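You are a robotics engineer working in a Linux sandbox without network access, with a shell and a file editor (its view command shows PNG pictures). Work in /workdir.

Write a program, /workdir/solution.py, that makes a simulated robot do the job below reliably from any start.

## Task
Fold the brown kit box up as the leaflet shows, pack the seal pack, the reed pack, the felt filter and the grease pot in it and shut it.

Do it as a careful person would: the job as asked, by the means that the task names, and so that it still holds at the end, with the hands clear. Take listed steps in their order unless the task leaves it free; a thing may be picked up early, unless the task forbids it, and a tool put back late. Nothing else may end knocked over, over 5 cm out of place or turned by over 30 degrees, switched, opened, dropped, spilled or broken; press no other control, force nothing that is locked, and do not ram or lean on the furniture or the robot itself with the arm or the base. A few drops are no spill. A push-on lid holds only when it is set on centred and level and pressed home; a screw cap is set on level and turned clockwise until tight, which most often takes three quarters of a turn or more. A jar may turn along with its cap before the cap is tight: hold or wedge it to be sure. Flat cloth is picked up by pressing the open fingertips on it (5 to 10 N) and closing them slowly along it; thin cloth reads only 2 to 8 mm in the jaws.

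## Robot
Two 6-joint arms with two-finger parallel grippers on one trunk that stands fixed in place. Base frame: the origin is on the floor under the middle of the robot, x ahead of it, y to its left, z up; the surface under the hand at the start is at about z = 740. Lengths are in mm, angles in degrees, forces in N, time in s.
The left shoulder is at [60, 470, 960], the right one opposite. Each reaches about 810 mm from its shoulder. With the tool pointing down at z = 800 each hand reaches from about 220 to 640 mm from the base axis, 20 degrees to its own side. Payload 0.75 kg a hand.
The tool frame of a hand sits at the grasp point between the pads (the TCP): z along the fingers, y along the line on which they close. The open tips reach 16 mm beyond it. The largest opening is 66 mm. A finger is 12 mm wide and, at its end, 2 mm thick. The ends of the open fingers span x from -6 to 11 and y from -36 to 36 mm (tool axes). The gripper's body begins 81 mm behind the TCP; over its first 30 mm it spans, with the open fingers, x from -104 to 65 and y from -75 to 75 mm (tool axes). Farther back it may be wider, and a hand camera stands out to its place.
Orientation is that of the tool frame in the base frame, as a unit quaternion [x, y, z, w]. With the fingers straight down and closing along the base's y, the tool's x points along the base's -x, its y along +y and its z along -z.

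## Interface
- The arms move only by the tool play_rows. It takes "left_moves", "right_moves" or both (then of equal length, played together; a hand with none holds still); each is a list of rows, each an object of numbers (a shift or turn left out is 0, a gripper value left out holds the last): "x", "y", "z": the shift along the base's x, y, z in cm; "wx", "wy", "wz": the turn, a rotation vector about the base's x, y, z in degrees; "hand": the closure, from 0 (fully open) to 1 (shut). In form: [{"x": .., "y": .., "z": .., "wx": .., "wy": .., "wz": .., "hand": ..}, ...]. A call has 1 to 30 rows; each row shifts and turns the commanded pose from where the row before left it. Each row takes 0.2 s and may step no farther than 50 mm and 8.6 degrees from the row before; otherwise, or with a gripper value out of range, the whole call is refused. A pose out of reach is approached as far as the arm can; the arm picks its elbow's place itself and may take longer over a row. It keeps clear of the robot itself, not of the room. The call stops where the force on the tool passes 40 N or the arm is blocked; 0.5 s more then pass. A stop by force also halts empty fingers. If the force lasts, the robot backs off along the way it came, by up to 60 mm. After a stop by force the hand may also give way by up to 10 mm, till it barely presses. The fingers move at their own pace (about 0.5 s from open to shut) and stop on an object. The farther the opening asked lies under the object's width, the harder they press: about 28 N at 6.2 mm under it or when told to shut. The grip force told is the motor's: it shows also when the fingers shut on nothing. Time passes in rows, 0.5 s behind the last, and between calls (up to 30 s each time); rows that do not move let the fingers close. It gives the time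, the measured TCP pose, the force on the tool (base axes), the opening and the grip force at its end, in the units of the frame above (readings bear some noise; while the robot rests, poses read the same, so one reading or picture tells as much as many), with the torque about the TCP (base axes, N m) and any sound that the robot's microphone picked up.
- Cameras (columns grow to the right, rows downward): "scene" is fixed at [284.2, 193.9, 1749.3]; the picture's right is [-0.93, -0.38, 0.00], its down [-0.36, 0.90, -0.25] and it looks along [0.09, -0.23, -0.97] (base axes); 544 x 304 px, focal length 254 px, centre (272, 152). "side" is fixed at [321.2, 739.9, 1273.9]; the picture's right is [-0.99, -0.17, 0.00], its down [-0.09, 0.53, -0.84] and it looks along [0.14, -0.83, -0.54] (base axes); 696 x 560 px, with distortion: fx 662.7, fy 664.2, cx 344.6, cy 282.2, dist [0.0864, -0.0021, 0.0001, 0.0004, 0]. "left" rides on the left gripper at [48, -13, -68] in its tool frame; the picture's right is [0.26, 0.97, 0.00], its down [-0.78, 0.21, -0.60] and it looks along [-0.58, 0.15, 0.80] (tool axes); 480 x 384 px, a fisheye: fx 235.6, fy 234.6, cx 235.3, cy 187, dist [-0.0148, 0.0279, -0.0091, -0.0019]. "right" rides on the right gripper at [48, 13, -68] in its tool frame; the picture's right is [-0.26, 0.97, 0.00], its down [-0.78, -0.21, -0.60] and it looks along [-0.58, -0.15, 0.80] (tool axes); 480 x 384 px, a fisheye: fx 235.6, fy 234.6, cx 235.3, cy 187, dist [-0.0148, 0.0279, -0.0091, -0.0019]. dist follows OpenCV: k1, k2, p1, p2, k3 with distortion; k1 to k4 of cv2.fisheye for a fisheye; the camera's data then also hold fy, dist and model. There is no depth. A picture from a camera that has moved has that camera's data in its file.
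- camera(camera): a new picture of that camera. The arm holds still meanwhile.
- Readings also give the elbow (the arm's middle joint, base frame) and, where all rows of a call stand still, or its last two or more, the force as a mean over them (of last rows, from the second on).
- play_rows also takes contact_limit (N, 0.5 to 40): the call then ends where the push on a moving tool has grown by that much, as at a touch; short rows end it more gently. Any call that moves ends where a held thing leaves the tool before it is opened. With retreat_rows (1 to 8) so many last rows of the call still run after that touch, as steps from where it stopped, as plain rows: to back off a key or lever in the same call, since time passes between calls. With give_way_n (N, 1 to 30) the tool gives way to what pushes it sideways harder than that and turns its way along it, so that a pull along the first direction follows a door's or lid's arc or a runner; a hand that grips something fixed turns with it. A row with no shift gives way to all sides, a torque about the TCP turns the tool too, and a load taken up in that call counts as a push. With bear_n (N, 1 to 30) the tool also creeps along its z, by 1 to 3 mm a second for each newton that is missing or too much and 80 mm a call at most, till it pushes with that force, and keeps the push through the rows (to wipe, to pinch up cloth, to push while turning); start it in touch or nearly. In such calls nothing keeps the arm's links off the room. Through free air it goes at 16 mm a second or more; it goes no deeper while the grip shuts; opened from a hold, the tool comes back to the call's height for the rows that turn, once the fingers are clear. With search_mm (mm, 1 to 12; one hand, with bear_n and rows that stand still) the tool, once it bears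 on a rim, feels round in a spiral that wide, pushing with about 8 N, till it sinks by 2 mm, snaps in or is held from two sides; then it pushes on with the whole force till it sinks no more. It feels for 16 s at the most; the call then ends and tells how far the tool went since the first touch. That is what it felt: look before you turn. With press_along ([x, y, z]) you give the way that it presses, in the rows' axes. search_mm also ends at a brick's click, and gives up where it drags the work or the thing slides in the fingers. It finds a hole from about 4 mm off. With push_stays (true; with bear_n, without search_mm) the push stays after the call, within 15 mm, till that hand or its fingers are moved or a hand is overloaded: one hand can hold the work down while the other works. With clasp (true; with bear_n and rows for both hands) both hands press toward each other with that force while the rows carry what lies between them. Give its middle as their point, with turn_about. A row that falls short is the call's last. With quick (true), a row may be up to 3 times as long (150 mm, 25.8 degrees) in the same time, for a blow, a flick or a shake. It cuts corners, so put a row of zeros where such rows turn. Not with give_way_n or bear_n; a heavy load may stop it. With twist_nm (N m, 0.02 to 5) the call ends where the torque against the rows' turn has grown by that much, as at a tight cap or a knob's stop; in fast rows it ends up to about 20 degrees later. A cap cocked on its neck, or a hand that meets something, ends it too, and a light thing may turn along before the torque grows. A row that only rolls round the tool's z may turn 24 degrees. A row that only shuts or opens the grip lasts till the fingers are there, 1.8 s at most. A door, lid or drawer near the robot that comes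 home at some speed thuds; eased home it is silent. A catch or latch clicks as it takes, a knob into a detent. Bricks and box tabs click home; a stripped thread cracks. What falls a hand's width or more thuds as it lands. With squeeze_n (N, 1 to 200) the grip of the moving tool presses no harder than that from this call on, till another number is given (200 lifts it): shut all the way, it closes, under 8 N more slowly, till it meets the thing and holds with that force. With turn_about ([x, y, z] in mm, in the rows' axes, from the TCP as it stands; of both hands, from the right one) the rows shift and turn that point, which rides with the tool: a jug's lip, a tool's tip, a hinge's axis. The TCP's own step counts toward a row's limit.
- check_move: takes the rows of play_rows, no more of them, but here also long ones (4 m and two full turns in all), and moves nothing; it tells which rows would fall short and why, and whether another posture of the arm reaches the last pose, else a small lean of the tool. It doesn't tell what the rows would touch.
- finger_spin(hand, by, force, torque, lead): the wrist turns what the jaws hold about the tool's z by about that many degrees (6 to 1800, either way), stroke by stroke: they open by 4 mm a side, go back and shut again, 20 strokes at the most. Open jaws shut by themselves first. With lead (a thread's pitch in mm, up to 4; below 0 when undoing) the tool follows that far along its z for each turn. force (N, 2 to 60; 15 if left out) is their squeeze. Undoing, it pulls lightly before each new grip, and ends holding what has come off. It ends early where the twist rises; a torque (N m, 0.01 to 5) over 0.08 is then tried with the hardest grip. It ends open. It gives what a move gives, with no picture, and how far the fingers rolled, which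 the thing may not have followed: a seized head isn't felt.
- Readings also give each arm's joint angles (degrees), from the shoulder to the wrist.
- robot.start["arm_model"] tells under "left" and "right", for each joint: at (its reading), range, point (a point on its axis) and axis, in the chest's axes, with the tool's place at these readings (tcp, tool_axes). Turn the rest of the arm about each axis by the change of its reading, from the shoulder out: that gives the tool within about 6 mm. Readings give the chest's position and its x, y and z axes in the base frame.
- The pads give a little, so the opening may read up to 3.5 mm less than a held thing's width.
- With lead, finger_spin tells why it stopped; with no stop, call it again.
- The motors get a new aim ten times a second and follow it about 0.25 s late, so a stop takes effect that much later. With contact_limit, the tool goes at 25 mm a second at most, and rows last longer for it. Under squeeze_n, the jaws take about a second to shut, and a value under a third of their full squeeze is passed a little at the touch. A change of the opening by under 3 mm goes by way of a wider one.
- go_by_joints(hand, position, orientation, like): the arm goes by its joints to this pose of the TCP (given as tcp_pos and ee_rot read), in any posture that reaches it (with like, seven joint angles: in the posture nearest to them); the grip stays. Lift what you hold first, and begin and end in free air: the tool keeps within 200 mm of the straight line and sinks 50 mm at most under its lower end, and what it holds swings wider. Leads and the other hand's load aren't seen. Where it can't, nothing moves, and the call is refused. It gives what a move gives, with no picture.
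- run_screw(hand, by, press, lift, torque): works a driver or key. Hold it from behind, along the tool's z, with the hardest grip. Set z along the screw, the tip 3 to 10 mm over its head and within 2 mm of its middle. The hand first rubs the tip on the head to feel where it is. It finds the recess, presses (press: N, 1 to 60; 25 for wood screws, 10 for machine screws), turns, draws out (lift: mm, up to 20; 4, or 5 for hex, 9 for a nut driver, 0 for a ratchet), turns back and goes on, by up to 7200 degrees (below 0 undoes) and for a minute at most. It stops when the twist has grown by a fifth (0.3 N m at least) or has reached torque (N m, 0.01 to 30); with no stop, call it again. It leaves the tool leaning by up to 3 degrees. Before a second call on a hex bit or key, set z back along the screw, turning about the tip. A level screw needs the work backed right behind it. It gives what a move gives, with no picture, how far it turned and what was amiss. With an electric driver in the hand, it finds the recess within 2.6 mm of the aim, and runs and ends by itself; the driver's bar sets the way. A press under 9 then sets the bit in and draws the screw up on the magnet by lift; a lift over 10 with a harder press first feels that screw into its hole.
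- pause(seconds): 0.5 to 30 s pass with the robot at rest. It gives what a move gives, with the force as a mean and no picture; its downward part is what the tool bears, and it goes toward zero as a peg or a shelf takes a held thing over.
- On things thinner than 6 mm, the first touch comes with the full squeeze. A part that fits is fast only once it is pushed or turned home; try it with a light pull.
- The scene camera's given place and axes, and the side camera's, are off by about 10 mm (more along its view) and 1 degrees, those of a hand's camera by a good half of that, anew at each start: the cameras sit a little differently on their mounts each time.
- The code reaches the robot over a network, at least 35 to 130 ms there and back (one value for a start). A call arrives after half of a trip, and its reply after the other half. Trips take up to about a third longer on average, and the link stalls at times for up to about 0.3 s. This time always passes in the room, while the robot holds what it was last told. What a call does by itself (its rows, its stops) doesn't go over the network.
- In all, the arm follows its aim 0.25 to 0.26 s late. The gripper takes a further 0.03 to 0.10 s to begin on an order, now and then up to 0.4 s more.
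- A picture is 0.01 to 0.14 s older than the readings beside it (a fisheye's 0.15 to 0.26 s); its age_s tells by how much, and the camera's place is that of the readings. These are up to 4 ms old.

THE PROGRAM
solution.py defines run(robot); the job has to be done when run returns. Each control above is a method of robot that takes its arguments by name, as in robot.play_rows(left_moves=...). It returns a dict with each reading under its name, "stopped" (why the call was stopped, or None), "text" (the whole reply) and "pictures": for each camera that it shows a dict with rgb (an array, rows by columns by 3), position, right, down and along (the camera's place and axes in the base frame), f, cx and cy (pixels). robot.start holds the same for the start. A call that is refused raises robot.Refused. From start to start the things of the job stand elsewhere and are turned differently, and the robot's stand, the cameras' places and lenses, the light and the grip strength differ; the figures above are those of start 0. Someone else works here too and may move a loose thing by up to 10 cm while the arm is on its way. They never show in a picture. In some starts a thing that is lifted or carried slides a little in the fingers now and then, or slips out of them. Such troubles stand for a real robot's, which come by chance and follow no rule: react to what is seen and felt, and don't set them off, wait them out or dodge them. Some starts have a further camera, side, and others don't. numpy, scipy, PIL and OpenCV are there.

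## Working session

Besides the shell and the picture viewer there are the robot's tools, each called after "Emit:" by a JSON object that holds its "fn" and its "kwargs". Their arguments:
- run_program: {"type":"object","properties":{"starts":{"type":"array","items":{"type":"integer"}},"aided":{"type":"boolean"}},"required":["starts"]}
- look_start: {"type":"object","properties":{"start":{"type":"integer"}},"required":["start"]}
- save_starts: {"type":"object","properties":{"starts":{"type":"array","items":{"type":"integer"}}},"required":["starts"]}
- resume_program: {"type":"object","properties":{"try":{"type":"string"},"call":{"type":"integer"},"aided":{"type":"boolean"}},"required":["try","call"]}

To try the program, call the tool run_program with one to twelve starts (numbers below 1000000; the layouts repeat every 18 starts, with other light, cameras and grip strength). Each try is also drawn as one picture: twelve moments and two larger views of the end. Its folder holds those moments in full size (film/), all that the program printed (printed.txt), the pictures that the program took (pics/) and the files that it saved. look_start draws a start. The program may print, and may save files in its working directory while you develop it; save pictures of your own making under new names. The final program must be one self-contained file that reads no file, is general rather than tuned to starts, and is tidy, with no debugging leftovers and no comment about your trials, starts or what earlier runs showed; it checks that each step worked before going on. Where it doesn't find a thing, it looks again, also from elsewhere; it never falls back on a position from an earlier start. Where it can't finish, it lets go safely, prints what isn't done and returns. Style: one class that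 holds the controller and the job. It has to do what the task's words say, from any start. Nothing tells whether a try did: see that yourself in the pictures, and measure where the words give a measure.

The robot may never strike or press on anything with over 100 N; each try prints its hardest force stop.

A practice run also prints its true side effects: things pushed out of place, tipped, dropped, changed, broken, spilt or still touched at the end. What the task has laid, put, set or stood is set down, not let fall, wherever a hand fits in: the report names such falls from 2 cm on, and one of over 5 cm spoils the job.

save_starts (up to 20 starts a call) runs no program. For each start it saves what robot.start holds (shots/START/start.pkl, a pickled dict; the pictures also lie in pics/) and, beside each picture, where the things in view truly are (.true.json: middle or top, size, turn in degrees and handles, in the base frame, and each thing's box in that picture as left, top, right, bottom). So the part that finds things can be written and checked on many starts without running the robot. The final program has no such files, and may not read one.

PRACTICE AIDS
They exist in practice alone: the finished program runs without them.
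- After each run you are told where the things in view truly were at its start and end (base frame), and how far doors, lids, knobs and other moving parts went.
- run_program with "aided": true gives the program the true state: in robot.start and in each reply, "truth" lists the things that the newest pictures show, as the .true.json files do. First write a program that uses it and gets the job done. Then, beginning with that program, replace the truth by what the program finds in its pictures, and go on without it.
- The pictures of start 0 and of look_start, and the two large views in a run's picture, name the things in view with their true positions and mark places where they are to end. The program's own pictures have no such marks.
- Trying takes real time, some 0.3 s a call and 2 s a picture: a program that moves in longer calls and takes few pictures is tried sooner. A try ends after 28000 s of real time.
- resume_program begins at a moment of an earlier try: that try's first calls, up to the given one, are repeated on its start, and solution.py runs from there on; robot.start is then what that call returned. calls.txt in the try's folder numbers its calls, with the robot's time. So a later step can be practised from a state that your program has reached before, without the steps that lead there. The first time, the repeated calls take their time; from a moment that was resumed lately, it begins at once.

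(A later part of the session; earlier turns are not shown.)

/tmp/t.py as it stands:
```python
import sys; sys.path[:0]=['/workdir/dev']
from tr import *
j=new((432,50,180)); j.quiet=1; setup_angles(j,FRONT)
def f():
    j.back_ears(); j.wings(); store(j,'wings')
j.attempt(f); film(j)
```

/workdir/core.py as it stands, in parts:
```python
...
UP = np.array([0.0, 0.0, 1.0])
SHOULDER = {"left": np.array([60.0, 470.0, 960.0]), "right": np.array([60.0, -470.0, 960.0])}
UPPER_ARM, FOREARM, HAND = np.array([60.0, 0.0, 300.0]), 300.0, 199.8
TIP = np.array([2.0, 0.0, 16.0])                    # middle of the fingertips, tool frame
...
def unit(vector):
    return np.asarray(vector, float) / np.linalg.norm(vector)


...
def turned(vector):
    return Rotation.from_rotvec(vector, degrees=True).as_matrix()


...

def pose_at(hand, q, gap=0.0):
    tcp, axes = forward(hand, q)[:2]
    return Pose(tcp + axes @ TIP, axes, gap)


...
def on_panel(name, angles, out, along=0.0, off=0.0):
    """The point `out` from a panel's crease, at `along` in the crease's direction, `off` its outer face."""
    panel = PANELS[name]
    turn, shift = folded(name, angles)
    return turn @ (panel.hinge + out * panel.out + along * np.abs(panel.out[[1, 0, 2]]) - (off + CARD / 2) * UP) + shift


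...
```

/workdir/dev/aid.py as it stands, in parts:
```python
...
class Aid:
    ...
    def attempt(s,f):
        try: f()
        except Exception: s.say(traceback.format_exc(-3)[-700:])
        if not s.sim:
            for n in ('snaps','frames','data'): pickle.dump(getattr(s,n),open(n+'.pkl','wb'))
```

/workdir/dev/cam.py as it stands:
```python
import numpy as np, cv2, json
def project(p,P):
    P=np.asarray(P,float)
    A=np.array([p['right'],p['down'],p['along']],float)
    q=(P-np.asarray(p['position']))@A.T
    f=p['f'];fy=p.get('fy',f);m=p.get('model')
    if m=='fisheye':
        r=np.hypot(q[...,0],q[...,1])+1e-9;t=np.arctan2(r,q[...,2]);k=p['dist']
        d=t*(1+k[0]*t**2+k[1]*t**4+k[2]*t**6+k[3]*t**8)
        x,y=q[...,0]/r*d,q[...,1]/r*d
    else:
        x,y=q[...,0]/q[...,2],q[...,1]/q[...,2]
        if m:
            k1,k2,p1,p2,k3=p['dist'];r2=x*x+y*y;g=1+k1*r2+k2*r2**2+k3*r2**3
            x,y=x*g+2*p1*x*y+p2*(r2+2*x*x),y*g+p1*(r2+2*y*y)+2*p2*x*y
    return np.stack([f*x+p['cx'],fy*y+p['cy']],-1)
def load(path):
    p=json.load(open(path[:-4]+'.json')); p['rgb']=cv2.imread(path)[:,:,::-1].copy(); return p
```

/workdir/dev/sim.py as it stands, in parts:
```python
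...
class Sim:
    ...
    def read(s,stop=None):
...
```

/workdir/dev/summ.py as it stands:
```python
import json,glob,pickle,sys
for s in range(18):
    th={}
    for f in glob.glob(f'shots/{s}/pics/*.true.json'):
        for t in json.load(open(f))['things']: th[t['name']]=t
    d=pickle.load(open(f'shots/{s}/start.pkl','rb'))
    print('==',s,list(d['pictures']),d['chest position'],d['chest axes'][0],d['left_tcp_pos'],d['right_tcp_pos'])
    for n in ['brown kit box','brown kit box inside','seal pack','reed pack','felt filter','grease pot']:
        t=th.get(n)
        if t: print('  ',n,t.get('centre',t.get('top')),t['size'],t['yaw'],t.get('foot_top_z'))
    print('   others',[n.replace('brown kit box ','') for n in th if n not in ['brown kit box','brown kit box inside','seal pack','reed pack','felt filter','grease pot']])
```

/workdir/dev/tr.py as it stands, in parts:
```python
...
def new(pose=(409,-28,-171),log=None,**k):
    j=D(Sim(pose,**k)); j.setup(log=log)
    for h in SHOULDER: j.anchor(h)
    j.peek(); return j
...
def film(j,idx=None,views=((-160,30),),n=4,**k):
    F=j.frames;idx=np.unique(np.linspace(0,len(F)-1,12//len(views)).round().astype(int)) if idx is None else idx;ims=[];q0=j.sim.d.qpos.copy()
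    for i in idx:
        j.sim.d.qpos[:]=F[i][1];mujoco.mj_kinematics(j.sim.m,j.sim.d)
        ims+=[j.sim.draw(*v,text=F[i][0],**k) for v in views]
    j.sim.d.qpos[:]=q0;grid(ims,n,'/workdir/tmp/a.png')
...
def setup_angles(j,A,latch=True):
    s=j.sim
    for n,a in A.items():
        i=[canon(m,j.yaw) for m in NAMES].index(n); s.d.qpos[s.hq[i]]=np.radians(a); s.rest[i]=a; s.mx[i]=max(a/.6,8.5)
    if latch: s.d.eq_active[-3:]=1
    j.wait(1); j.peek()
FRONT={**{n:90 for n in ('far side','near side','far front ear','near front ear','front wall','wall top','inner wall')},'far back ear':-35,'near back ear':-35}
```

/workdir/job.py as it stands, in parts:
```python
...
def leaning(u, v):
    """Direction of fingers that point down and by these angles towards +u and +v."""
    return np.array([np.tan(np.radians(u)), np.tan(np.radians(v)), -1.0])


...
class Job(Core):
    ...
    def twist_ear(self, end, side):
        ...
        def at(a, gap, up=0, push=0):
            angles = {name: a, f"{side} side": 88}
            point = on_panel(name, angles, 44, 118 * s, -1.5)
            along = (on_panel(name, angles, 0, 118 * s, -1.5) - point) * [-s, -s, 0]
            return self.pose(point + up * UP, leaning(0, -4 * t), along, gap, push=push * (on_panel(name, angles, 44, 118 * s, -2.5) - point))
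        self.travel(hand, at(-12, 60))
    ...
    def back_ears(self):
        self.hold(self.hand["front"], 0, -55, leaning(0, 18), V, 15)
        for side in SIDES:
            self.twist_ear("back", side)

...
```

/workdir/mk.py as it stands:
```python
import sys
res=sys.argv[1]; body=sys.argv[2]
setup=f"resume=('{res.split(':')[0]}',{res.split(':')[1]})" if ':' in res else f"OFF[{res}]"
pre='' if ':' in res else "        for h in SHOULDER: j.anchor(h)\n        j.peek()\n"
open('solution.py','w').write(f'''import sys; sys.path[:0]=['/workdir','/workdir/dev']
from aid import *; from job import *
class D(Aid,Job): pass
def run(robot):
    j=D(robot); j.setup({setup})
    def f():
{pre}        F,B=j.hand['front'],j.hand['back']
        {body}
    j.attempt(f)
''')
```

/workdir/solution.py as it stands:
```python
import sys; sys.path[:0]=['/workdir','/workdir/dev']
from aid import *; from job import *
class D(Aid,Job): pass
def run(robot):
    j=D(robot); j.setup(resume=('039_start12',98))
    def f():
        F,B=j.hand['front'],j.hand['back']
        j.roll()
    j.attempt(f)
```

```bash
cd /workdir && python3 dev/summ.py; cat dev/tops.py dev/plot.py; python3 dev/tops.py; ls tmp | head -30
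```

```text
== 0 ['scene', 'right', 'left', 'side'] [0.1, 0.0, 959.7] [1.0, -0.0004, 0.0] [322.0, 147.6, 1036.3] [360.7, -211.0, 997.6]
   brown kit box [449.0, 33.0, 741.0] [183.0, 163.0, 3.0] 168.0 [740.0, 743.0]
   brown kit box inside [448.0, 31.0, 743.0] [156.0, 126.0] 168.0 None
   seal pack [344.0, 286.0, 750.0] [58.0, 54.0, 20.0] -65.0 [740.0, 760.0]
   reed pack [499.0, 286.0, 749.0] [62.0, 34.0, 18.0] -170.0 [740.0, 758.0]
   felt filter [575.0, -433.0, 750.0] [42.0, 41.0, 20.0] 25.0 [740.0, 760.0]
   grease pot [417.0, -387.0, 750.0] [38.0, 37.0, 21.0] -102.0 [740.0, 761.0]
   others ['lid', 'lid flap', 'right lid wing', 'left lid wing', 'back wall', 'right front ear', 'right back ear', 'right side', 'front wall', 'left back ear']
== 1 ['scene', 'right', 'left', 'side'] [0.1, 0.1, 960.1] [1.0, -0.0004, 0.0] [371.5, 192.4, 1016.4] [362.0, -209.9, 975.8]
   brown kit box [398.0, -40.0, 741.0] [183.0, 163.0, 3.0] -22.0 [740.0, 743.0]
   brown kit box inside [398.0, -38.0, 743.0] [156.0, 126.0] -22.0 None
   seal pack [467.0, 407.0, 750.0] [58.0, 54.0, 20.0] -3.0 [740.0, 760.0]
   reed pack [597.0, 326.0, 749.0] [62.0, 34.0, 18.0] 60.0 [740.0, 758.0]
   felt filter [548.0, -276.0, 750.0] [42.0, 41.0, 20.0] -87.0 [740.0, 760.0]
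   grease pot [426.0, -414.0, 750.0] [38.0, 37.0, 21.0] 105.0 [740.0, 761.0]
   others ['inner wall', 'wall top', 'front wall', 'right front ear', 'left lid wing', 'left front ear', 'left back ear', 'lid', 'right side', 'back wall']
== 2 ['scene', 'right', 'left', 'side'] [-0.1, -0.1, 960.1] [1.0, -0.0004, 0.0] [371.1, 290.5, 994.5] [287.7, -37.9, 1067.0]
   brown kit box [423.0, 137.0, 741.0] [183.0, 163.0, 3.0] 15.0 [740.0, 743.0]
   brown kit box inside [423.0, 138.0, 743.0] [156.0, 126.0] 15.0 None
   seal pack [637.0, 420.0, 750.0] [58.0, 54.0, 20.0] 41.0 [740.0, 760.0]
   reed pack [538.0, 430.0, 749.0] [62.0, 34.0, 18.0] -24.0 [740.0, 758.0]
   felt filter [304.0, -209.0, 750.0] [42.0, 41.0, 20.0] -97.0 [740.0, 760.0]
   grease pot [460.0, -230.0, 750.0] [38.0, 37.0, 21.0] 149.0 [740.0, 761.0]
   others ['lid', 'back wall', 'left lid wing', 'left back ear', 'right lid wing', 'right back ear', 'lid flap', 'left side', 'right side', 'left front ear']
== 3 ['scene', 'right', 'left', 'side'] [0.1, 0.1, 959.9] [1.0, -0.0004, 0.0] [323.3, 144.5, 1011.6] [316.9, -157.8, 1044.4]
   brown kit box [424.0, -60.0, 741.0] [183.0, 163.0, 3.0] 18.0 [740.0, 743.0]
   brown kit box inside [424.0, -58.0, 743.0] [156.0, 126.0] 18.0 None
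   seal pack [586.0, 332.0, 750.0] [58.0, 54.0, 20.0] 160.0 [740.0, 760.0]
   reed pack [347.0, 329.0, 749.0] [62.0, 34.0, 18.0] 14.0 [740.0, 758.0]
   felt filter [335.0, -308.0, 750.0] [42.0, 41.0, 20.0] 102.0 [740.0, 760.0]
   grease pot [501.0, -331.0, 750.0] [38.0, 37.0, 21.0] -69.0 [740.0, 761.0]
   others ['lid', 'left lid wing', 'lid flap', 'back wall', 'right lid wing', 'left back ear', 'left side', 'left front ear', 'right back ear', 'front wall']
== 4 ['scene', 'right', 'left', 'side'] [0.0, 0.0, 960.1] [1.0, -0.0004, 0.0] [282.6, 65.2, 1072.7] [316.2, -159.7, 1053.7]
   brown kit box [447.0, -84.0, 741.0] [183.0, 163.0, 3.0] -6.0 [740.0, 743.0]
   brown kit box inside [447.0, -82.0, 743.0] [156.0, 126.0] -6.0 None
   seal pack [585.0, 364.0, 750.0] [58.0, 54.0, 20.0] 155.0 [740.0, 760.0]
   reed pack [652.0, 276.0, 749.0] [62.0, 34.0, 18.0] 4.0 [740.0, 758.0]
   felt filter [620.0, -360.0, 750.0] [42.0, 41.0, 20.0] 171.0 [740.0, 760.0]
   grease pot [415.0, -458.0, 750.0] [38.0, 37.0, 21.0] 122.0 [740.0, 761.0]
   others ['left front ear', 'left side', 'front wall', 'left back ear', 'wall top', 'inner wall', 'left lid wing', 'back wall', 'lid', 'right front ear']
== 5 ['scene', 'right', 'left', 'side'] [-0.0, 0.1, 960.0] [1.0, -0.0004, 0.0] [264.9, 118.2, 1065.9] [426.4, -217.9, 972.4]
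   brown kit box [411.0, -28.0, 741.0] [183.0, 163.0, 3.0] -20.0 [740.0, 743.0]
   brown kit box inside [412.0, -26.0, 743.0] [156.0, 126.0] -20.0 None
   seal pack [407.0, 456.0, 750.0] [58.0, 54.0, 20.0] -9.0 [740.0, 760.0]
   reed pack [360.0, 333.0, 749.0] [62.0, 34.0, 18.0] 130.0 [740.0, 758.0]
   felt filter [503.0, -375.0, 750.0] [42.0, 41.0, 20.0] -106.0 [740.0, 760.0]
   grease pot [436.0, -301.0, 750.0] [38.0, 37.0, 21.0] 111.0 [740.0, 761.0]
   others ['right front ear', 'inner wall', 'wall top', 'front wall', 'right side', 'left front ear', 'left back ear', 'left side', 'left lid wing', 'right back ear']
== 6 ['scene', 'right', 'left', 'side'] [0.0, 0.1, 960.1] [1.0, -0.0004, 0.0] [406.6, 250.6, 973.8] [422.9, -759.9, 1002.0]
   brown kit box [435.0, 17.0, 741.0] [183.0, 163.0, 3.0] -9.0 [740.0, 743.0]
   brown kit box inside [436.0, 19.0, 743.0] [156.0, 126.0] -9.0 None
   seal pack [593.0, 388.0, 750.0] [58.0, 54.0, 20.0] 161.0 [740.0, 760.0]
   reed pack [331.0, 405.0, 749.0] [62.0, 34.0, 18.0] 2.0 [740.0, 758.0]
   felt filter [650.0, -237.0, 750.0] [42.0, 41.0, 20.0] 83.0 [740.0, 760.0]
   grease pot [589.0, -352.0, 750.0] [38.0, 37.0, 21.0] -14.0 [740.0, 761.0]
   others ['left lid wing', 'lid', 'lid flap', 'left back ear', 'back wall', 'right lid wing', 'right back ear', 'left side', 'right side', 'left front ear']
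== 7 ['scene', 'right', 'left', 'side'] [-0.1, 0.0, 960.0] [1.0, -0.0004, 0.0] [337.1, 109.1, 1012.9] [376.1, -182.4, 1000.5]
   brown kit box [435.0, -75.0, 741.0] [183.0, 163.0, 3.0] 10.0 [740.0, 743.0]
   brown kit box inside [434.0, -73.0, 743.0] [156.0, 126.0] 10.0 None
   seal pack [565.0, 282.0, 750.0] [58.0, 54.0, 20.0] 82.0 [740.0, 760.0]
   reed pack [446.0, 356.0, 749.0] [62.0, 34.0, 18.0] -64.0 [740.0, 758.0]
   felt filter [305.0, -371.0, 750.0] [42.0, 41.0, 20.0] -73.0 [740.0, 760.0]
   grease pot [277.0, -254.0, 750.0] [38.0, 37.0, 21.0] -39.0 [740.0, 761.0]
   others ['left front ear', 'front wall', 'wall top', 'left lid wing', 'lid', 'left side', 'inner wall', 'back wall', 'left back ear', 'lid flap']
== 8 ['scene', 'right', 'left', 'side'] [-0.0, -0.0, 959.9] [1.0, -0.0004, 0.0] [320.5, 151.4, 1056.3] [372.6, -189.9, 1014.8]
   brown kit box [449.0, -10.0, 741.0] [183.0, 163.0, 3.0] -5.0 [740.0, 743.0]
   brown kit box inside [450.0, -9.0, 743.0] [156.0, 126.0] -5.0 None
   seal pack [693.0, 309.0, 750.0] [58.0, 54.0, 20.0] 128.0 [740.0, 760.0]
   reed pack [278.0, 417.0, 749.0] [62.0, 34.0, 18.0] 49.0 [740.0, 758.0]
   felt filter [444.0, -274.0, 750.0] [42.0, 41.0, 20.0] 49.0 [740.0, 760.0]
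   grease pot [439.0, -389.0, 750.0] [38.0, 37.0, 21.0] 123.0 [740.0, 761.0]
   others ['inner wall', 'wall top', 'left front ear', 'front wall', 'left back ear', 'left lid wing', 'right front ear', 'left side', 'back wall', 'lid']
== 9 ['scene', 'right', 'left', 'side'] [0.1, 0.2, 960.0] [1.0, -0.0004, 0.0] [317.2, 158.3, 1044.7] [317.8, -156.4, 1058.1]
   brown kit box [457.0, -41.0, 741.0] [183.0, 163.0, 3.0] -4.0 [740.0, 743.0]
   brown kit box inside [457.0, -39.0, 743.0] [156.0, 126.0] -4.0 None
   seal pack [570.0, 359.0, 750.0] [58.0, 54.0, 20.0] 47.0 [740.0, 760.0]
   reed pack [418.0, 416.0, 749.0] [62.0, 34.0, 18.0] -150.0 [740.0, 758.0]
   felt filter [558.0, -342.0, 750.0] [42.0, 41.0, 20.0] 20.0 [740.0, 760.0]
   grease pot [337.0, -329.0, 750.0] [38.0, 37.0, 21.0] 101.0 [740.0, 761.0]
   others ['left lid wing', 'left back ear', 'left front ear', 'lid', 'left side', 'wall top', 'front wall', 'inner wall', 'back wall', 'lid flap']
== 10 ['scene', 'right', 'left', 'side'] [-0.2, 0.0, 960.1] [1.0, 0.0, 0.0] [315.0, 161.2, 1050.3] [275.0, -91.4, 1059.9]
   brown kit box [428.0, -29.0, 741.0] [183.0, 163.0, 3.0] 24.0 [740.0, 743.0]
   brown kit box inside [428.0, -28.0, 743.0] [156.0, 126.0] 24.0 None
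   seal pack [417.0, 460.0, 750.0] [58.0, 54.0, 20.0] 147.0 [740.0, 760.0]
   reed pack [291.0, 384.0, 749.0] [62.0, 34.0, 18.0] -127.0 [740.0, 758.0]
   felt filter [620.0, -365.0, 750.0] [42.0, 41.0, 20.0] -68.0 [740.0, 760.0]
   grease pot [550.0, -355.0, 750.0] [38.0, 37.0, 21.0] -17.0 [740.0, 761.0]
   others ['lid', 'left side', 'left lid wing', 'lid flap', 'back wall', 'left front ear', 'right lid wing', 'left back ear', 'right back ear', 'front wall']
== 11 ['scene', 'right', 'left', 'side'] [-0.3, 0.0, 959.9] [1.0, -0.0004, 0.0] [324.0, 144.1, 1064.4] [331.5, -123.2, 982.1]
   brown kit box [434.0, -36.0, 741.0] [183.0, 163.0, 3.0] -4.0 [740.0, 743.0]
   brown kit box inside [434.0, -34.0, 743.0] [156.0, 126.0] -4.0 None
   seal pack [582.0, 464.0, 750.0] [58.0, 54.0, 20.0] 66.0 [740.0, 760.0]
   reed pack [444.0, 372.0, 749.0] [62.0, 34.0, 18.0] -78.0 [740.0, 758.0]
   felt filter [494.0, -325.0, 750.0] [42.0, 41.0, 20.0] -32.0 [740.0, 760.0]
   grease pot [707.0, -245.0, 750.0] [38.0, 37.0, 21.0] -163.0 [740.0, 761.0]
   others ['left front ear', 'front wall', 'left side', 'wall top', 'inner wall', 'left back ear', 'right front ear', 'left lid wing', 'back wall', 'right side']
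== 12 ['scene', 'right', 'left', 'side'] [-0.1, 0.1, 960.0] [1.0, -0.0004, 0.0] [327.2, 134.8, 1017.0] [316.1, -159.8, 1072.3]
   brown kit box [409.0, -28.0, 741.0] [183.0, 163.0, 3.0] -171.0 [740.0, 743.0]
   brown kit box inside [409.0, -30.0, 743.0] [156.0, 126.0] -171.0 None
   seal pack [495.0, 354.0, 750.0] [58.0, 54.0, 20.0] -125.0 [740.0, 760.0]
   reed pack [653.0, 356.0, 749.0] [62.0, 34.0, 18.0] -38.0 [740.0, 758.0]
   felt filter [459.0, -431.0, 750.0] [42.0, 41.0, 20.0] 19.0 [740.0, 760.0]
   grease pot [387.0, -447.0, 750.0] [38.0, 37.0, 21.0] -8.0 [740.0, 761.0]
   others ['inner wall', 'wall top', 'front wall', 'right front ear', 'right back ear', 'right side', 'left front ear', 'right lid wing', 'back wall', 'lid']
== 13 ['scene', 'right', 'left', 'side'] [0.1, 0.1, 960.1] [1.0, 0.0, 0.0] [380.4, 173.0, 987.2] [334.5, -115.8, 1015.9]
   brown kit box [422.0, -21.0, 741.0] [183.0, 163.0, 3.0] 10.0 [740.0, 743.0]
   brown kit box inside [422.0, -19.0, 743.0] [156.0, 126.0] 10.0 None
   seal pack [562.0, 315.0, 750.0] [58.0, 54.0, 20.0] 174.0 [740.0, 760.0]
   reed pack [351.0, 366.0, 749.0] [62.0, 34.0, 18.0] 169.0 [740.0, 758.0]
   felt filter [306.0, -240.0, 750.0] [42.0, 41.0, 20.0] -142.0 [740.0, 760.0]
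   grease pot [504.0, -272.0, 750.0] [38.0, 37.0, 21.0] -160.0 [740.0, 761.0]
   others ['lid', 'back wall', 'left lid wing', 'lid flap', 'right lid wing', 'left front ear', 'left side', 'left back ear', 'right back ear', 'front wall']
== 14 ['scene', 'right', 'left', 'side'] [0.0, -0.1, 959.9] [1.0, -0.0004, 0.0] [330.9, 125.9, 995.2] [348.7, -231.7, 1065.5]
   brown kit box [461.0, -44.0, 741.0] [183.0, 163.0, 3.0] 0.0 [740.0, 743.0]
   brown kit box inside [461.0, -42.0, 743.0] [156.0, 126.0] 0.0 None
   seal pack [652.0, 192.0, 750.0] [58.0, 54.0, 20.0] 137.0 [740.0, 760.0]
   reed pack [373.0, 323.0, 749.0] [62.0, 34.0, 18.0] -170.0 [740.0, 758.0]
   felt filter [489.0, -421.0, 750.0] [42.0, 41.0, 20.0] -141.0 [740.0, 760.0]
   grease pot [291.0, -277.0, 750.0] [38.0, 37.0, 21.0] -31.0 [740.0, 761.0]
   others ['left lid wing', 'left back ear', 'lid', 'back wall', 'left side', 'lid flap', 'left front ear', 'inner wall', 'wall top', 'right lid wing']
== 15 ['scene', 'right', 'left', 'side'] [-0.0, 0.0, 960.0] [1.0, -0.0004, 0.0] [369.6, 196.2, 1031.5] [342.8, -88.6, 1017.2]
   brown kit box [470.0, 69.0, 741.0] [183.0, 163.0, 3.0] -178.0 [740.0, 743.0]
   brown kit box inside [470.0, 68.0, 743.0] [156.0, 126.0] -178.0 None
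   seal pack [543.0, 387.0, 750.0] [58.0, 54.0, 20.0] -98.0 [740.0, 760.0]
   reed pack [656.0, 502.0, 749.0] [62.0, 34.0, 18.0] -177.0 [740.0, 758.0]
   felt filter [705.0, -195.0, 750.0] [42.0, 41.0, 20.0] 151.0 [740.0, 760.0]
   grease pot [441.0, -320.0, 750.0] [38.0, 37.0, 21.0] -157.0 [740.0, 761.0]
   others ['right back ear', 'right lid wing', 'right front ear', 'wall top', 'front wall', 'inner wall', 'back wall', 'right side', 'lid', 'lid flap']
== 16 ['scene', 'right', 'left', 'side'] [-0.1, -0.1, 959.8] [1.0, -0.0004, 0.0] [331.4, 125.5, 1051.9] [323.9, -143.0, 1000.6]
   brown kit box [490.0, -49.0, 741.0] [183.0, 163.0, 3.0] 9.0 [740.0, 743.0]
   brown kit box inside [490.0, -47.0, 743.0] [156.0, 126.0] 9.0 None
   seal pack [655.0, 361.0, 750.0] [58.0, 54.0, 20.0] -167.0 [740.0, 760.0]
   reed pack [536.0, 344.0, 749.0] [62.0, 34.0, 18.0] -92.0 [740.0, 758.0]
   felt filter [443.0, -321.0, 750.0] [42.0, 41.0, 20.0] 115.0 [740.0, 760.0]
   grease pot [339.0, -278.0, 750.0] [38.0, 37.0, 21.0] 98.0 [740.0, 761.0]
   others ['left front ear', 'left side', 'left lid wing', 'left back ear', 'front wall', 'wall top', 'lid', 'inner wall', 'back wall', 'lid flap']
== 17 ['scene', 'right', 'left', 'side'] [0.2, -0.1, 960.0] [1.0, -0.0004, 0.0] [381.0, 171.3, 967.4] [333.7, -118.6, 1049.9]
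   brown kit box [489.0, 47.0, 741.0] [183.0, 163.0, 3.0] -12.0 [740.0, 743.0]
   brown kit box inside [490.0, 49.0, 743.0] [156.0, 126.0] -12.0 None
   seal pack [544.0, 427.0, 750.0] [58.0, 54.0, 20.0] -100.0 [740.0, 760.0]
   reed pack [349.0, 318.0, 749.0] [62.0, 34.0, 18.0] -174.0 [740.0, 758.0]
   felt filter [566.0, -299.0, 750.0] [42.0, 41.0, 20.0] -101.0 [740.0, 760.0]
   grease pot [319.0, -215.0, 750.0] [38.0, 37.0, 21.0] -9.0 [740.0, 761.0]
   others ['left back ear', 'left side', 'left lid wing', 'back wall', 'lid', 'left front ear', 'inner wall', 'lid flap', 'wall top', 'front wall']
import sys; sys.path[:0]=['/workdir/dev']
from cam import *; from plot import grid
ims=[]
ys,xs=np.meshgrid(np.arange(560,-560,-2.8),np.arange(850,180,-2.8))
P=np.dstack([xs,ys,xs*0+741])
for s in range(18):
    p=load(f'/workdir/shots/{s}/pics/000_scene.png');m=project(p,P).astype(np.float32)
    im=cv2.remap(p['rgb'][:,:,::-1],m[...,0],m[...,1],cv2.INTER_CUBIC);cv2.putText(im,str(s),(3,18),0,.7,(0,255,255),2);ims.append(im)
grid(ims,4,'/workdir/tmp/a.png')
import numpy as np, cv2
def panel(series,title='',w=440,h=300,line=False):
    im=np.full((h,w,3),255,np.uint8)
    X=np.concatenate([np.ravel(s[0]) for s in series]);Y=np.concatenate([np.ravel(s[1]) for s in series])
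    x0,x1,y0,y1=X.min(),X.max()+1e-9,Y.min(),Y.max()+1e-9
    f=lambda x,y:(int(45+(x-x0)/(x1-x0)*(w-60)),int(h-22-(y-y0)/(y1-y0)*(h-45)))
    for t in np.linspace(0,1,5):
        x=x0+t*(x1-x0);y=y0+t*(y1-y0)
        cv2.line(im,f(x,y0),f(x,y1),(225,)*3);cv2.line(im,f(x0,y),f(x1,y),(225,)*3)
        cv2.putText(im,f'{x:.3g}',(f(x,y0)[0]-15,h-6),0,.38,0);cv2.putText(im,f'{y:.3g}',(1,f(x0,y)[1]+4),0,.38,0)
    C=[(0,0,220),(220,0,0),(0,160,0),(0,150,220),(180,0,180),(150,150,0),(0,0,0),(120,120,120)]
    for k,s in enumerate(series):
        P=[f(x,y) for x,y in zip(*s[:2])]
        for p in P: cv2.circle(im,p,2,C[k%8],-1)
        if line and len(P)>1: cv2.polylines(im,[np.array(P)],False,C[k%8])
    cv2.putText(im,title,(50,14),0,.45,0)
    return im
def grid(ims,n,path=None):
    H=max(i.shape[0] for i in ims);W=max(i.shape[1] for i in ims)
    ims=[cv2.copyMakeBorder(i,0,H-i.shape[0],0,W-i.shape[1],0) for i in ims]
    ims=ims+[ims[0]*0]*(-len(ims)%n)
    g=np.vstack([np.hstack(ims[i:i+n]) for i in range(0,len(ims),n)])
    if path: cv2.imwrite(path,g)
    return g
a.png
b.png
camfit.pkl
ears.pkl
front.pkl
sides.pkl
```

View /workdir/tmp/a.png

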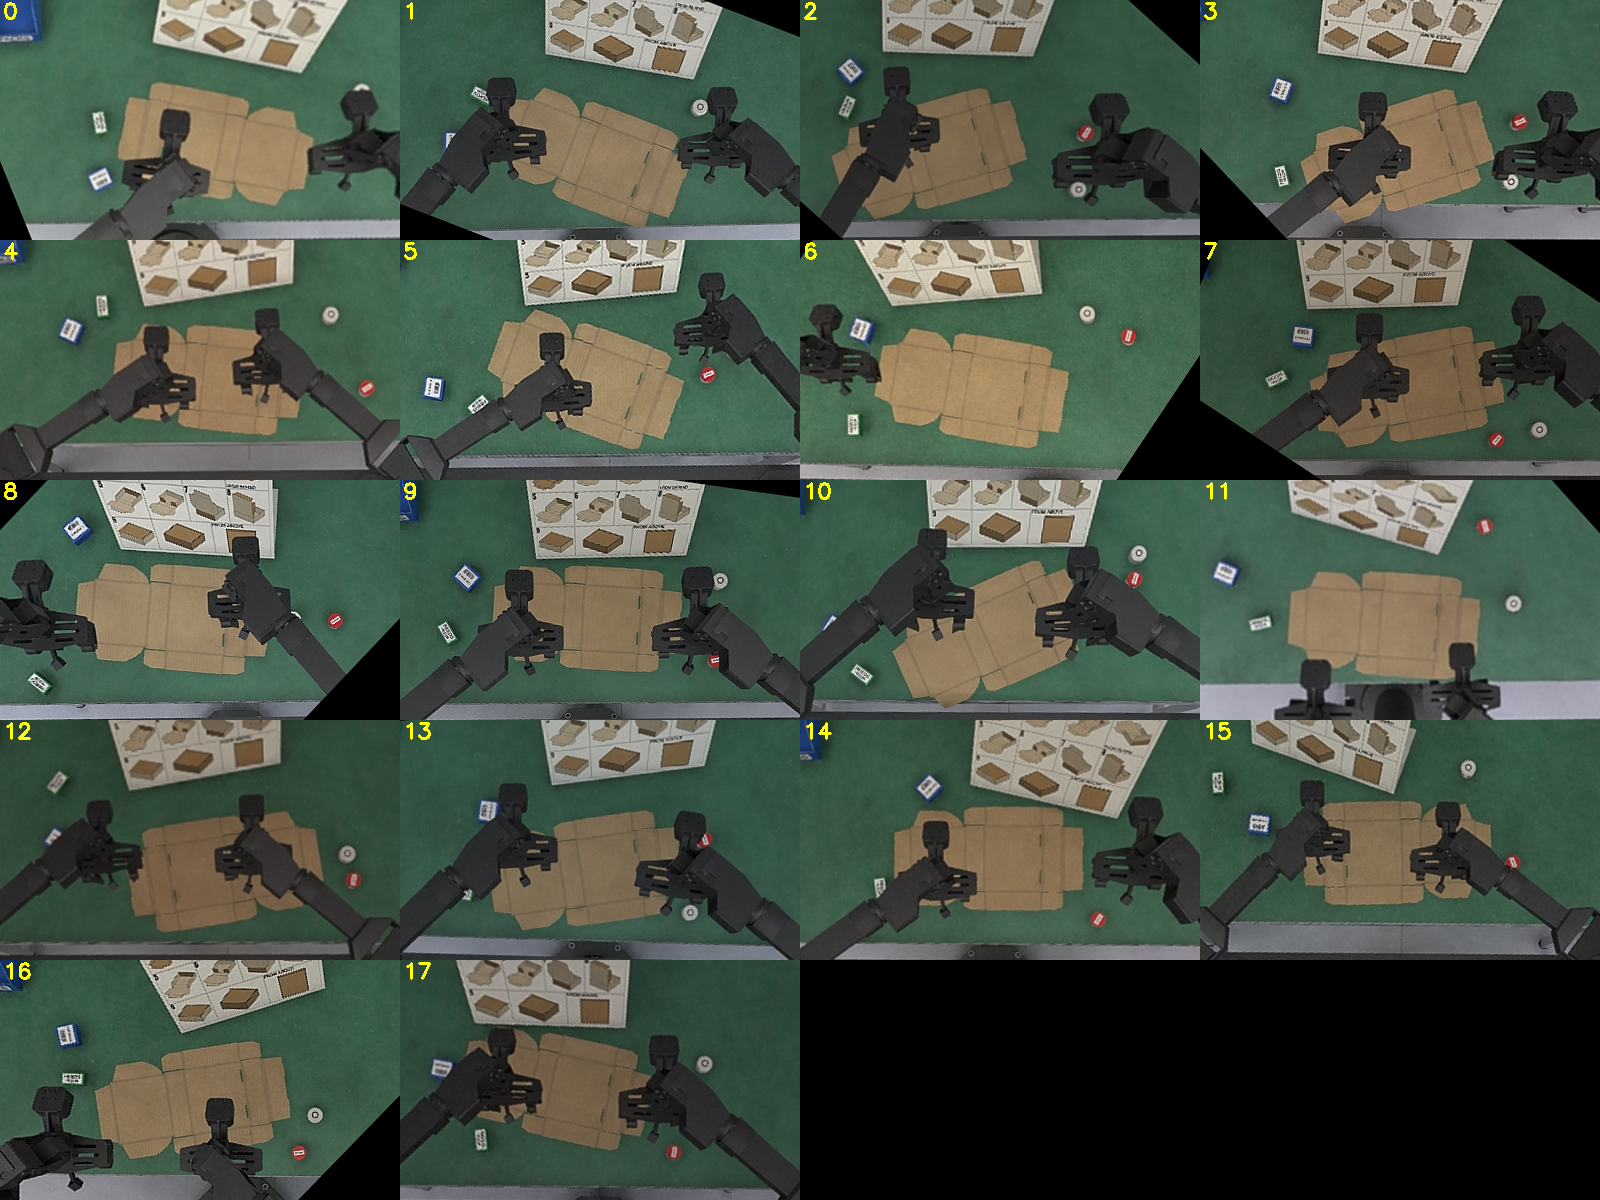

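```bash
cd /workdir && python3 - <<'E'
s=open('core.py').read()
s=s.replace('''def pose_at(hand''','''def within_reach(hand, pose, reach=592.0):
    """The pose, leaning about its tips towards the shoulder as far as it has to."""
    for _ in range(45):
        shaft = -pose.axes @ (TIP + HAND * UP)
        if np.linalg.norm(pose.tip + shaft - SHOULDER[hand]) < reach:
            break
        pose = pose._replace(axes=turned(unit(np.cross(shaft, SHOULDER[hand] - pose.tip))) @ pose.axes)
    return pose


def pose_at(hand''')
open('core.py','w').write(s)
s=open('job.py').read()
s=s.replace('''            return self.pose(point + up * UP, leaning(0, -4 * t), along, gap, push=push * (on_panel(name, angles, 44, 118 * s, -2.5) - point))''','''            return within_reach(hand, self.pose(point + up * UP, leaning(0, -4 * t), along, gap, push=push * (on_panel(name, angles, 44, 118 * s, -2.5) - point)))''')
open('job.py','w').write(s)
E
sed -i 's/432,50/432,30/' /tmp/t.py; python3 /tmp/t.py
```

```text
#3  >> ([432.0, 30.0, 741.5], -180.0, 0) {}
#5  >> ([432.0, 30.0, 741.5], -180.0, 0) {'near side': 90, 'near front ear': 90, 'near back ear': -35, 'far side': 90, 'far front ear': 90, 'far back ear': -35, 'front wall': 90, 'wall top': 90, 'inner wall': 90}
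#14  >> ([441.6, 53.6, 749.8], -177.1, 6) {'far back ear': 18, 'back wall': -18, 'lid': 10, 'flap': 1}
#17  >> ([441.2, 53.7, 749.2], -177.1, 6) {}
#23  >> ([439.7, 54.0, 747.4], -177.4, 4) {'near back ear': 132, 'back wall': -17, 'lid': 12}
#26  >> ([439.4, 54.3, 747.1], -177.4, 4) {'near back ear': 79}
  !! HIT travel:28 {'left rail/right rail': 41}
  range left [ -50.5   54.6   55.4  -30.5   33.4 -123.5] [ -50.5   59.7   55.7  -27.1   37.7 -119.4]
  ** ["the force on the tool passed its limit {'left': array([ 0.7, 34.8, 19. ]), 'right': array([ -0.7, -34.8, -19. ])}"]
  !! HIT travel:30 {'left rail/right finger1': 30, 'left motor/right rail': 21}
Traceback (most recent call last):
  File "/workdir/core.py", line 271, in move
    self.play(tracks, **options)
    ~~~~~~~~~^^^^^^^^^^^^^^^^^^^
  File "/workdir/dev/aid.py", line 32, in play
    try: super().play(tracks,**o)
         ~~~~~~~~~~~~^^^^^^^^^^^^
  File "/workdir/core.py", line 256, in play
    raise Setback(f"a move was stopped: {stopped}")
core.Setback: a move was stopped: the force on the tool passed its limit {'left': array([ 0.7, 34.8, 19. ]), 'right': array([ -0.7, -34.8, -19. ])}
```

```bash
cd /workdir && cat > /tmp/t.py <<'E'
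import sys; sys.path[:0]=['/workdir/dev']
from tr import *
j=new((432,30,180)); j.verbose=1; setup_angles(j,FRONT)
def f():
    j.back_ears()
j.attempt(f); film(j,range(4,10),views=((-160,30),(0,89)))
E
python3 /tmp/t.py | head -14
```

```text
#3  >> ([432.0, 30.0, 741.5], -180.0, 0) {}
#5  >> ([432.0, 30.0, 741.5], -180.0, 0) {'near side': 90, 'near front ear': 90, 'near back ear': -35, 'far side': 90, 'far front ear': 90, 'far back ear': -35, 'front wall': 90, 'wall top': 90, 'inner wall': 90}
#6 9s travel:28 F [ -1. -55.  87.] e [-0.7 -0.4 -2.7] f [-8. -7.  6.] g0 [0. 0. 0.]
#7 11s travel:30 F [  2. -50.  35.] e [1.8 5.1 9.8] f [-3. -0. 18.] g0 [-1.  2. 13.]
#8 12s hold:16 F [  4. -44.  27.] e [ 4.  11.4 22.1] f [-6. -1. 40.] g0 [-0.  5. 33.]
#10 20s travel:28 B [101. 122.  85.] e [-0.8  0.5 -5.2] f [-15.  11.   7.] g60 [0. 0. 0.]
#11 21s travel:30 B [102. 123.  27.] e [ 0.7  2.  -0.3] f [1. 1. 8.] g60 [-1.  3.  5.]
#13 29s twist_ear:98 B [65. 44. 24.] e [-0.2  0.6 -4.5] f [-12.  12.   8.] g5 [0. 0. 0.]
#14  >> ([441.6, 53.6, 749.8], -177.1, 6) {'far back ear': 18, 'back wall': -18, 'lid': 10, 'flap': 1}
#16 48s twist_ear:101 B [ 50.  85. 100.] e [ 0.8 -1.1  5.9] f [-3.  1. -4.] g30 [0. 0. 0.]
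#17  >> ([441.2, 53.7, 749.2], -177.1, 6) {}
#19 55s travel:28 B [-102.  121.   91.] e [-0.5 -0.4  1.1] f [ 8. -8. -7.] g60 [0. 0. 0.]
#20 56s travel:30 B [-103.  122.   25.] e [-1.   0.4 -2.2] f [ 2. -1.  4.] g60 [0. 0. 0.]
#22 63s twist_ear:98 B [-63.  45.  25.] e [ 2.8  1.7 -3.6] f [-1.  8.  6.] g8 [ 6.2 -3.7 -2. ]Traceback (most recent call last):
  File "/workdir/dev/aid.py", line 56, in attempt
    try: f()
         ~^^
  File "/tmp/t.py", line 5, in f
    j.back_ears()
    ~~~~~~~~~~~^^
  File "/workdir/job.py", line 153, in back_ears
    self.twist_ear("back", side)
    ~~~~~~~~~~~~~~^^^^^^^^^^^^^^
  File "/workdir/job.py", line 99, in twist_ear
    self.peek(hand)
    ~~~~~~~~~^^^^^^
  File "/workdir/dev/aid.py", line 53, in peek
    s.say(f'#{s.robot.n}  >>',b and (np.array(b['centre']).tolist(),float(b['yaw']),b['tilt']),{k:round(v,s.digits) for k,v in new.items() if abs(v-old.get(k,0))>(.15 if s.digits else .7)})
    ~~~~~^^^^^^^^^^^^^^^^^^^^^^^^^^^^^^^^^^^^^^^^^^^^^^^^^^^^^^^^^^^^^^^^^^^^^^^^^^^^^^^^^^^^^^^^^^^^^^^^^^^^^^^^^^^^^^^^^^^^^^^^^^^^^^^^^^^^^^^^^^^^^^^^^^^^^^^^^^^^^^^^^^^^^^^^^^^^^^^^^^^^
  File "/workdir/dev/aid.py", line 26, in say
    def say(s,*a): print(*a,file=s.logf,flush=True)
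                   ~~~~~^^^^^^^^^^^^^^^^^^^^^^^^^^^
BrokenPipeError: [Errno 32] Broken pipe

During handling of the above exception, another exception occurred:

Traceback (most recent call last):
  File "/tmp/t.py", line 6, in <module>
    j.attempt(f); film(j,range(4,10),views=((-160,30),(0,89)))
    ~~~~~~~~~^^^
  File "/workdir/dev/aid.py", line 57, in attempt
    except Exception: s.say(traceback.format_exc(-3)[-700:])
                      ~~~~~^^^^^^^^^^^^^^^^^^^^^^^^^^^^^^^^^
  File "/workdir/dev/aid.py", line 26, in say
    def say(s,*a): print(*a,file=s.logf,flush=True)
                   ~~~~~^^^^^^^^^^^^^^^^^^^^^^^^^^^
BrokenPipeError: [Errno 32] Broken pipe
Exception ignored on flushing sys.stdout:
BrokenPipeError: [Errno 32] Broken pipe
```

View /workdir/tmp/a.png

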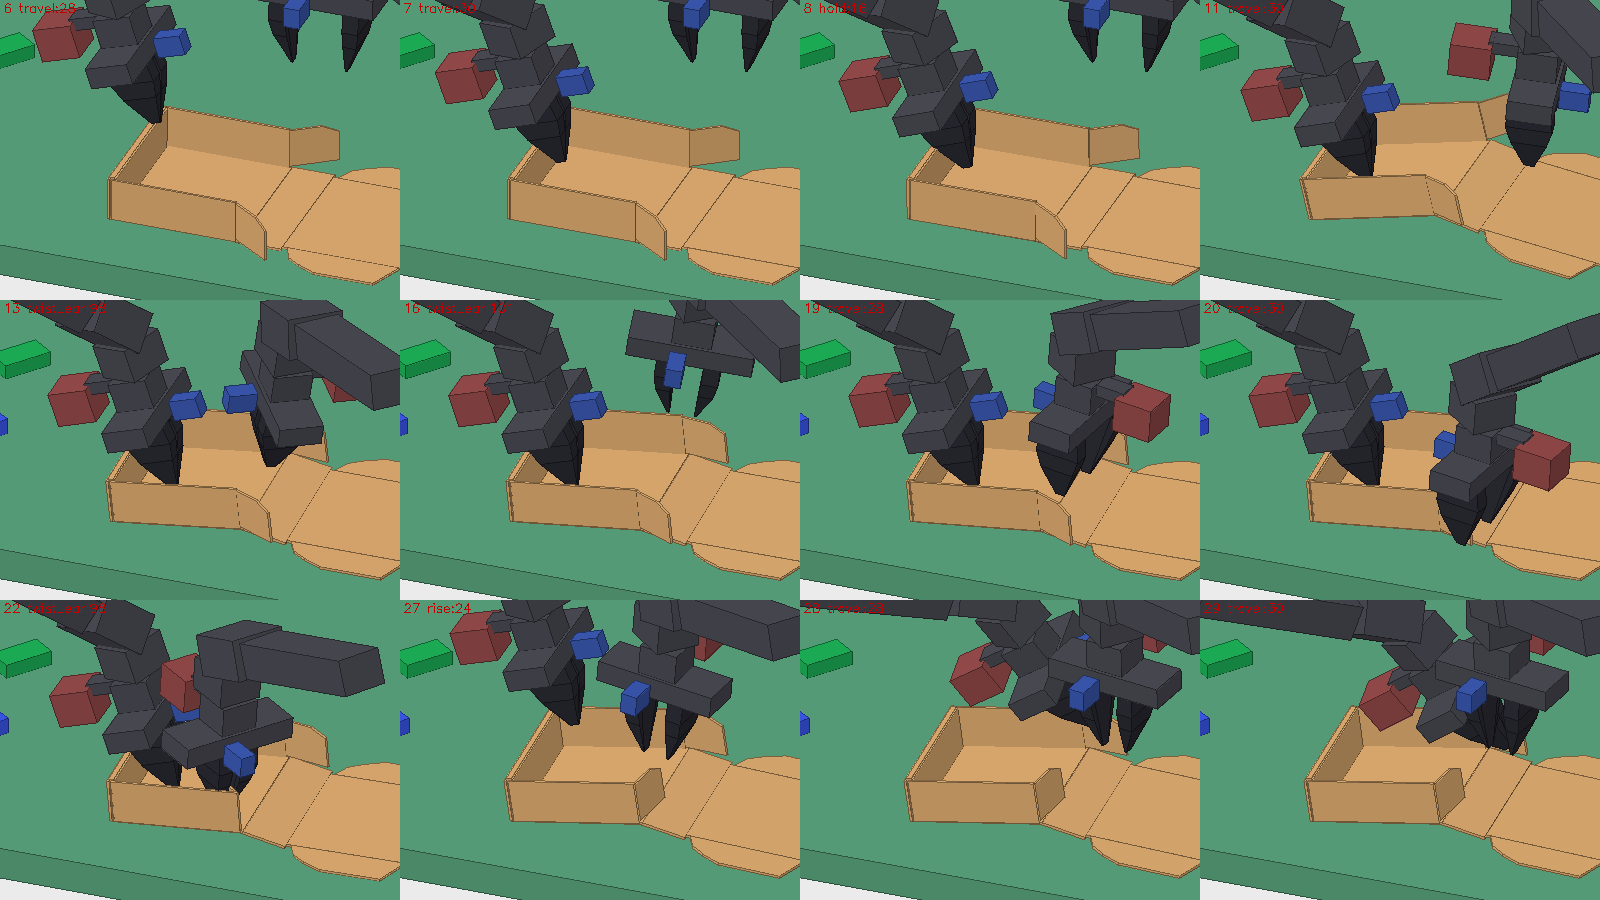

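```bash
cd /workdir; ls; ls dev runs | head -100; wc -l core.py job.py dev/*.py mk.py
```

```text
L
__pycache__
core.py
dev
job.py
kin.py
lib.py
mk.py
pics
runs
shots
solution.py
start0
tmp
dev:
__pycache__
aid.py
blank.png
cam.py
carve.py
fitcal.py
fitcam.py
fitfric.py
geo0.py
jd.py
plot.py
poses.json
show.py
sim.py
summ.py
tops.py
tr.py

runs:
002_start4
003_start0
004_start0
004_start12
005_start12
006_start12
007_start0
008_start0
009_start0
010_start0
011_start12
012_start12
013_start12
014_start12
015_start12
016_start12
017_start12
018_start12
019_start12
020_start12
021_start12
022_start12
023_start12
024_start0
025_start12
026_start12
027_start12
028_start12
029_start12
030_start12
031_start12
032_start12
033_start12
034_start12
035_start12
036_start12
037_start12
038_start12
039_start12
040_start12
041_start12
042_start12
043_start12
044_start12
  335 core.py
  160 job.py
   59 dev/aid.py
   18 dev/cam.py
   24 dev/carve.py
   23 dev/fitcal.py
   61 dev/fitcam.py
   25 dev/fitfric.py
   28 dev/geo0.py
    8 dev/jd.py
   24 dev/plot.py
   12 dev/show.py
  175 dev/sim.py
   11 dev/summ.py
    9 dev/tops.py
   25 dev/tr.py
   14 mk.py
 1011 total
```

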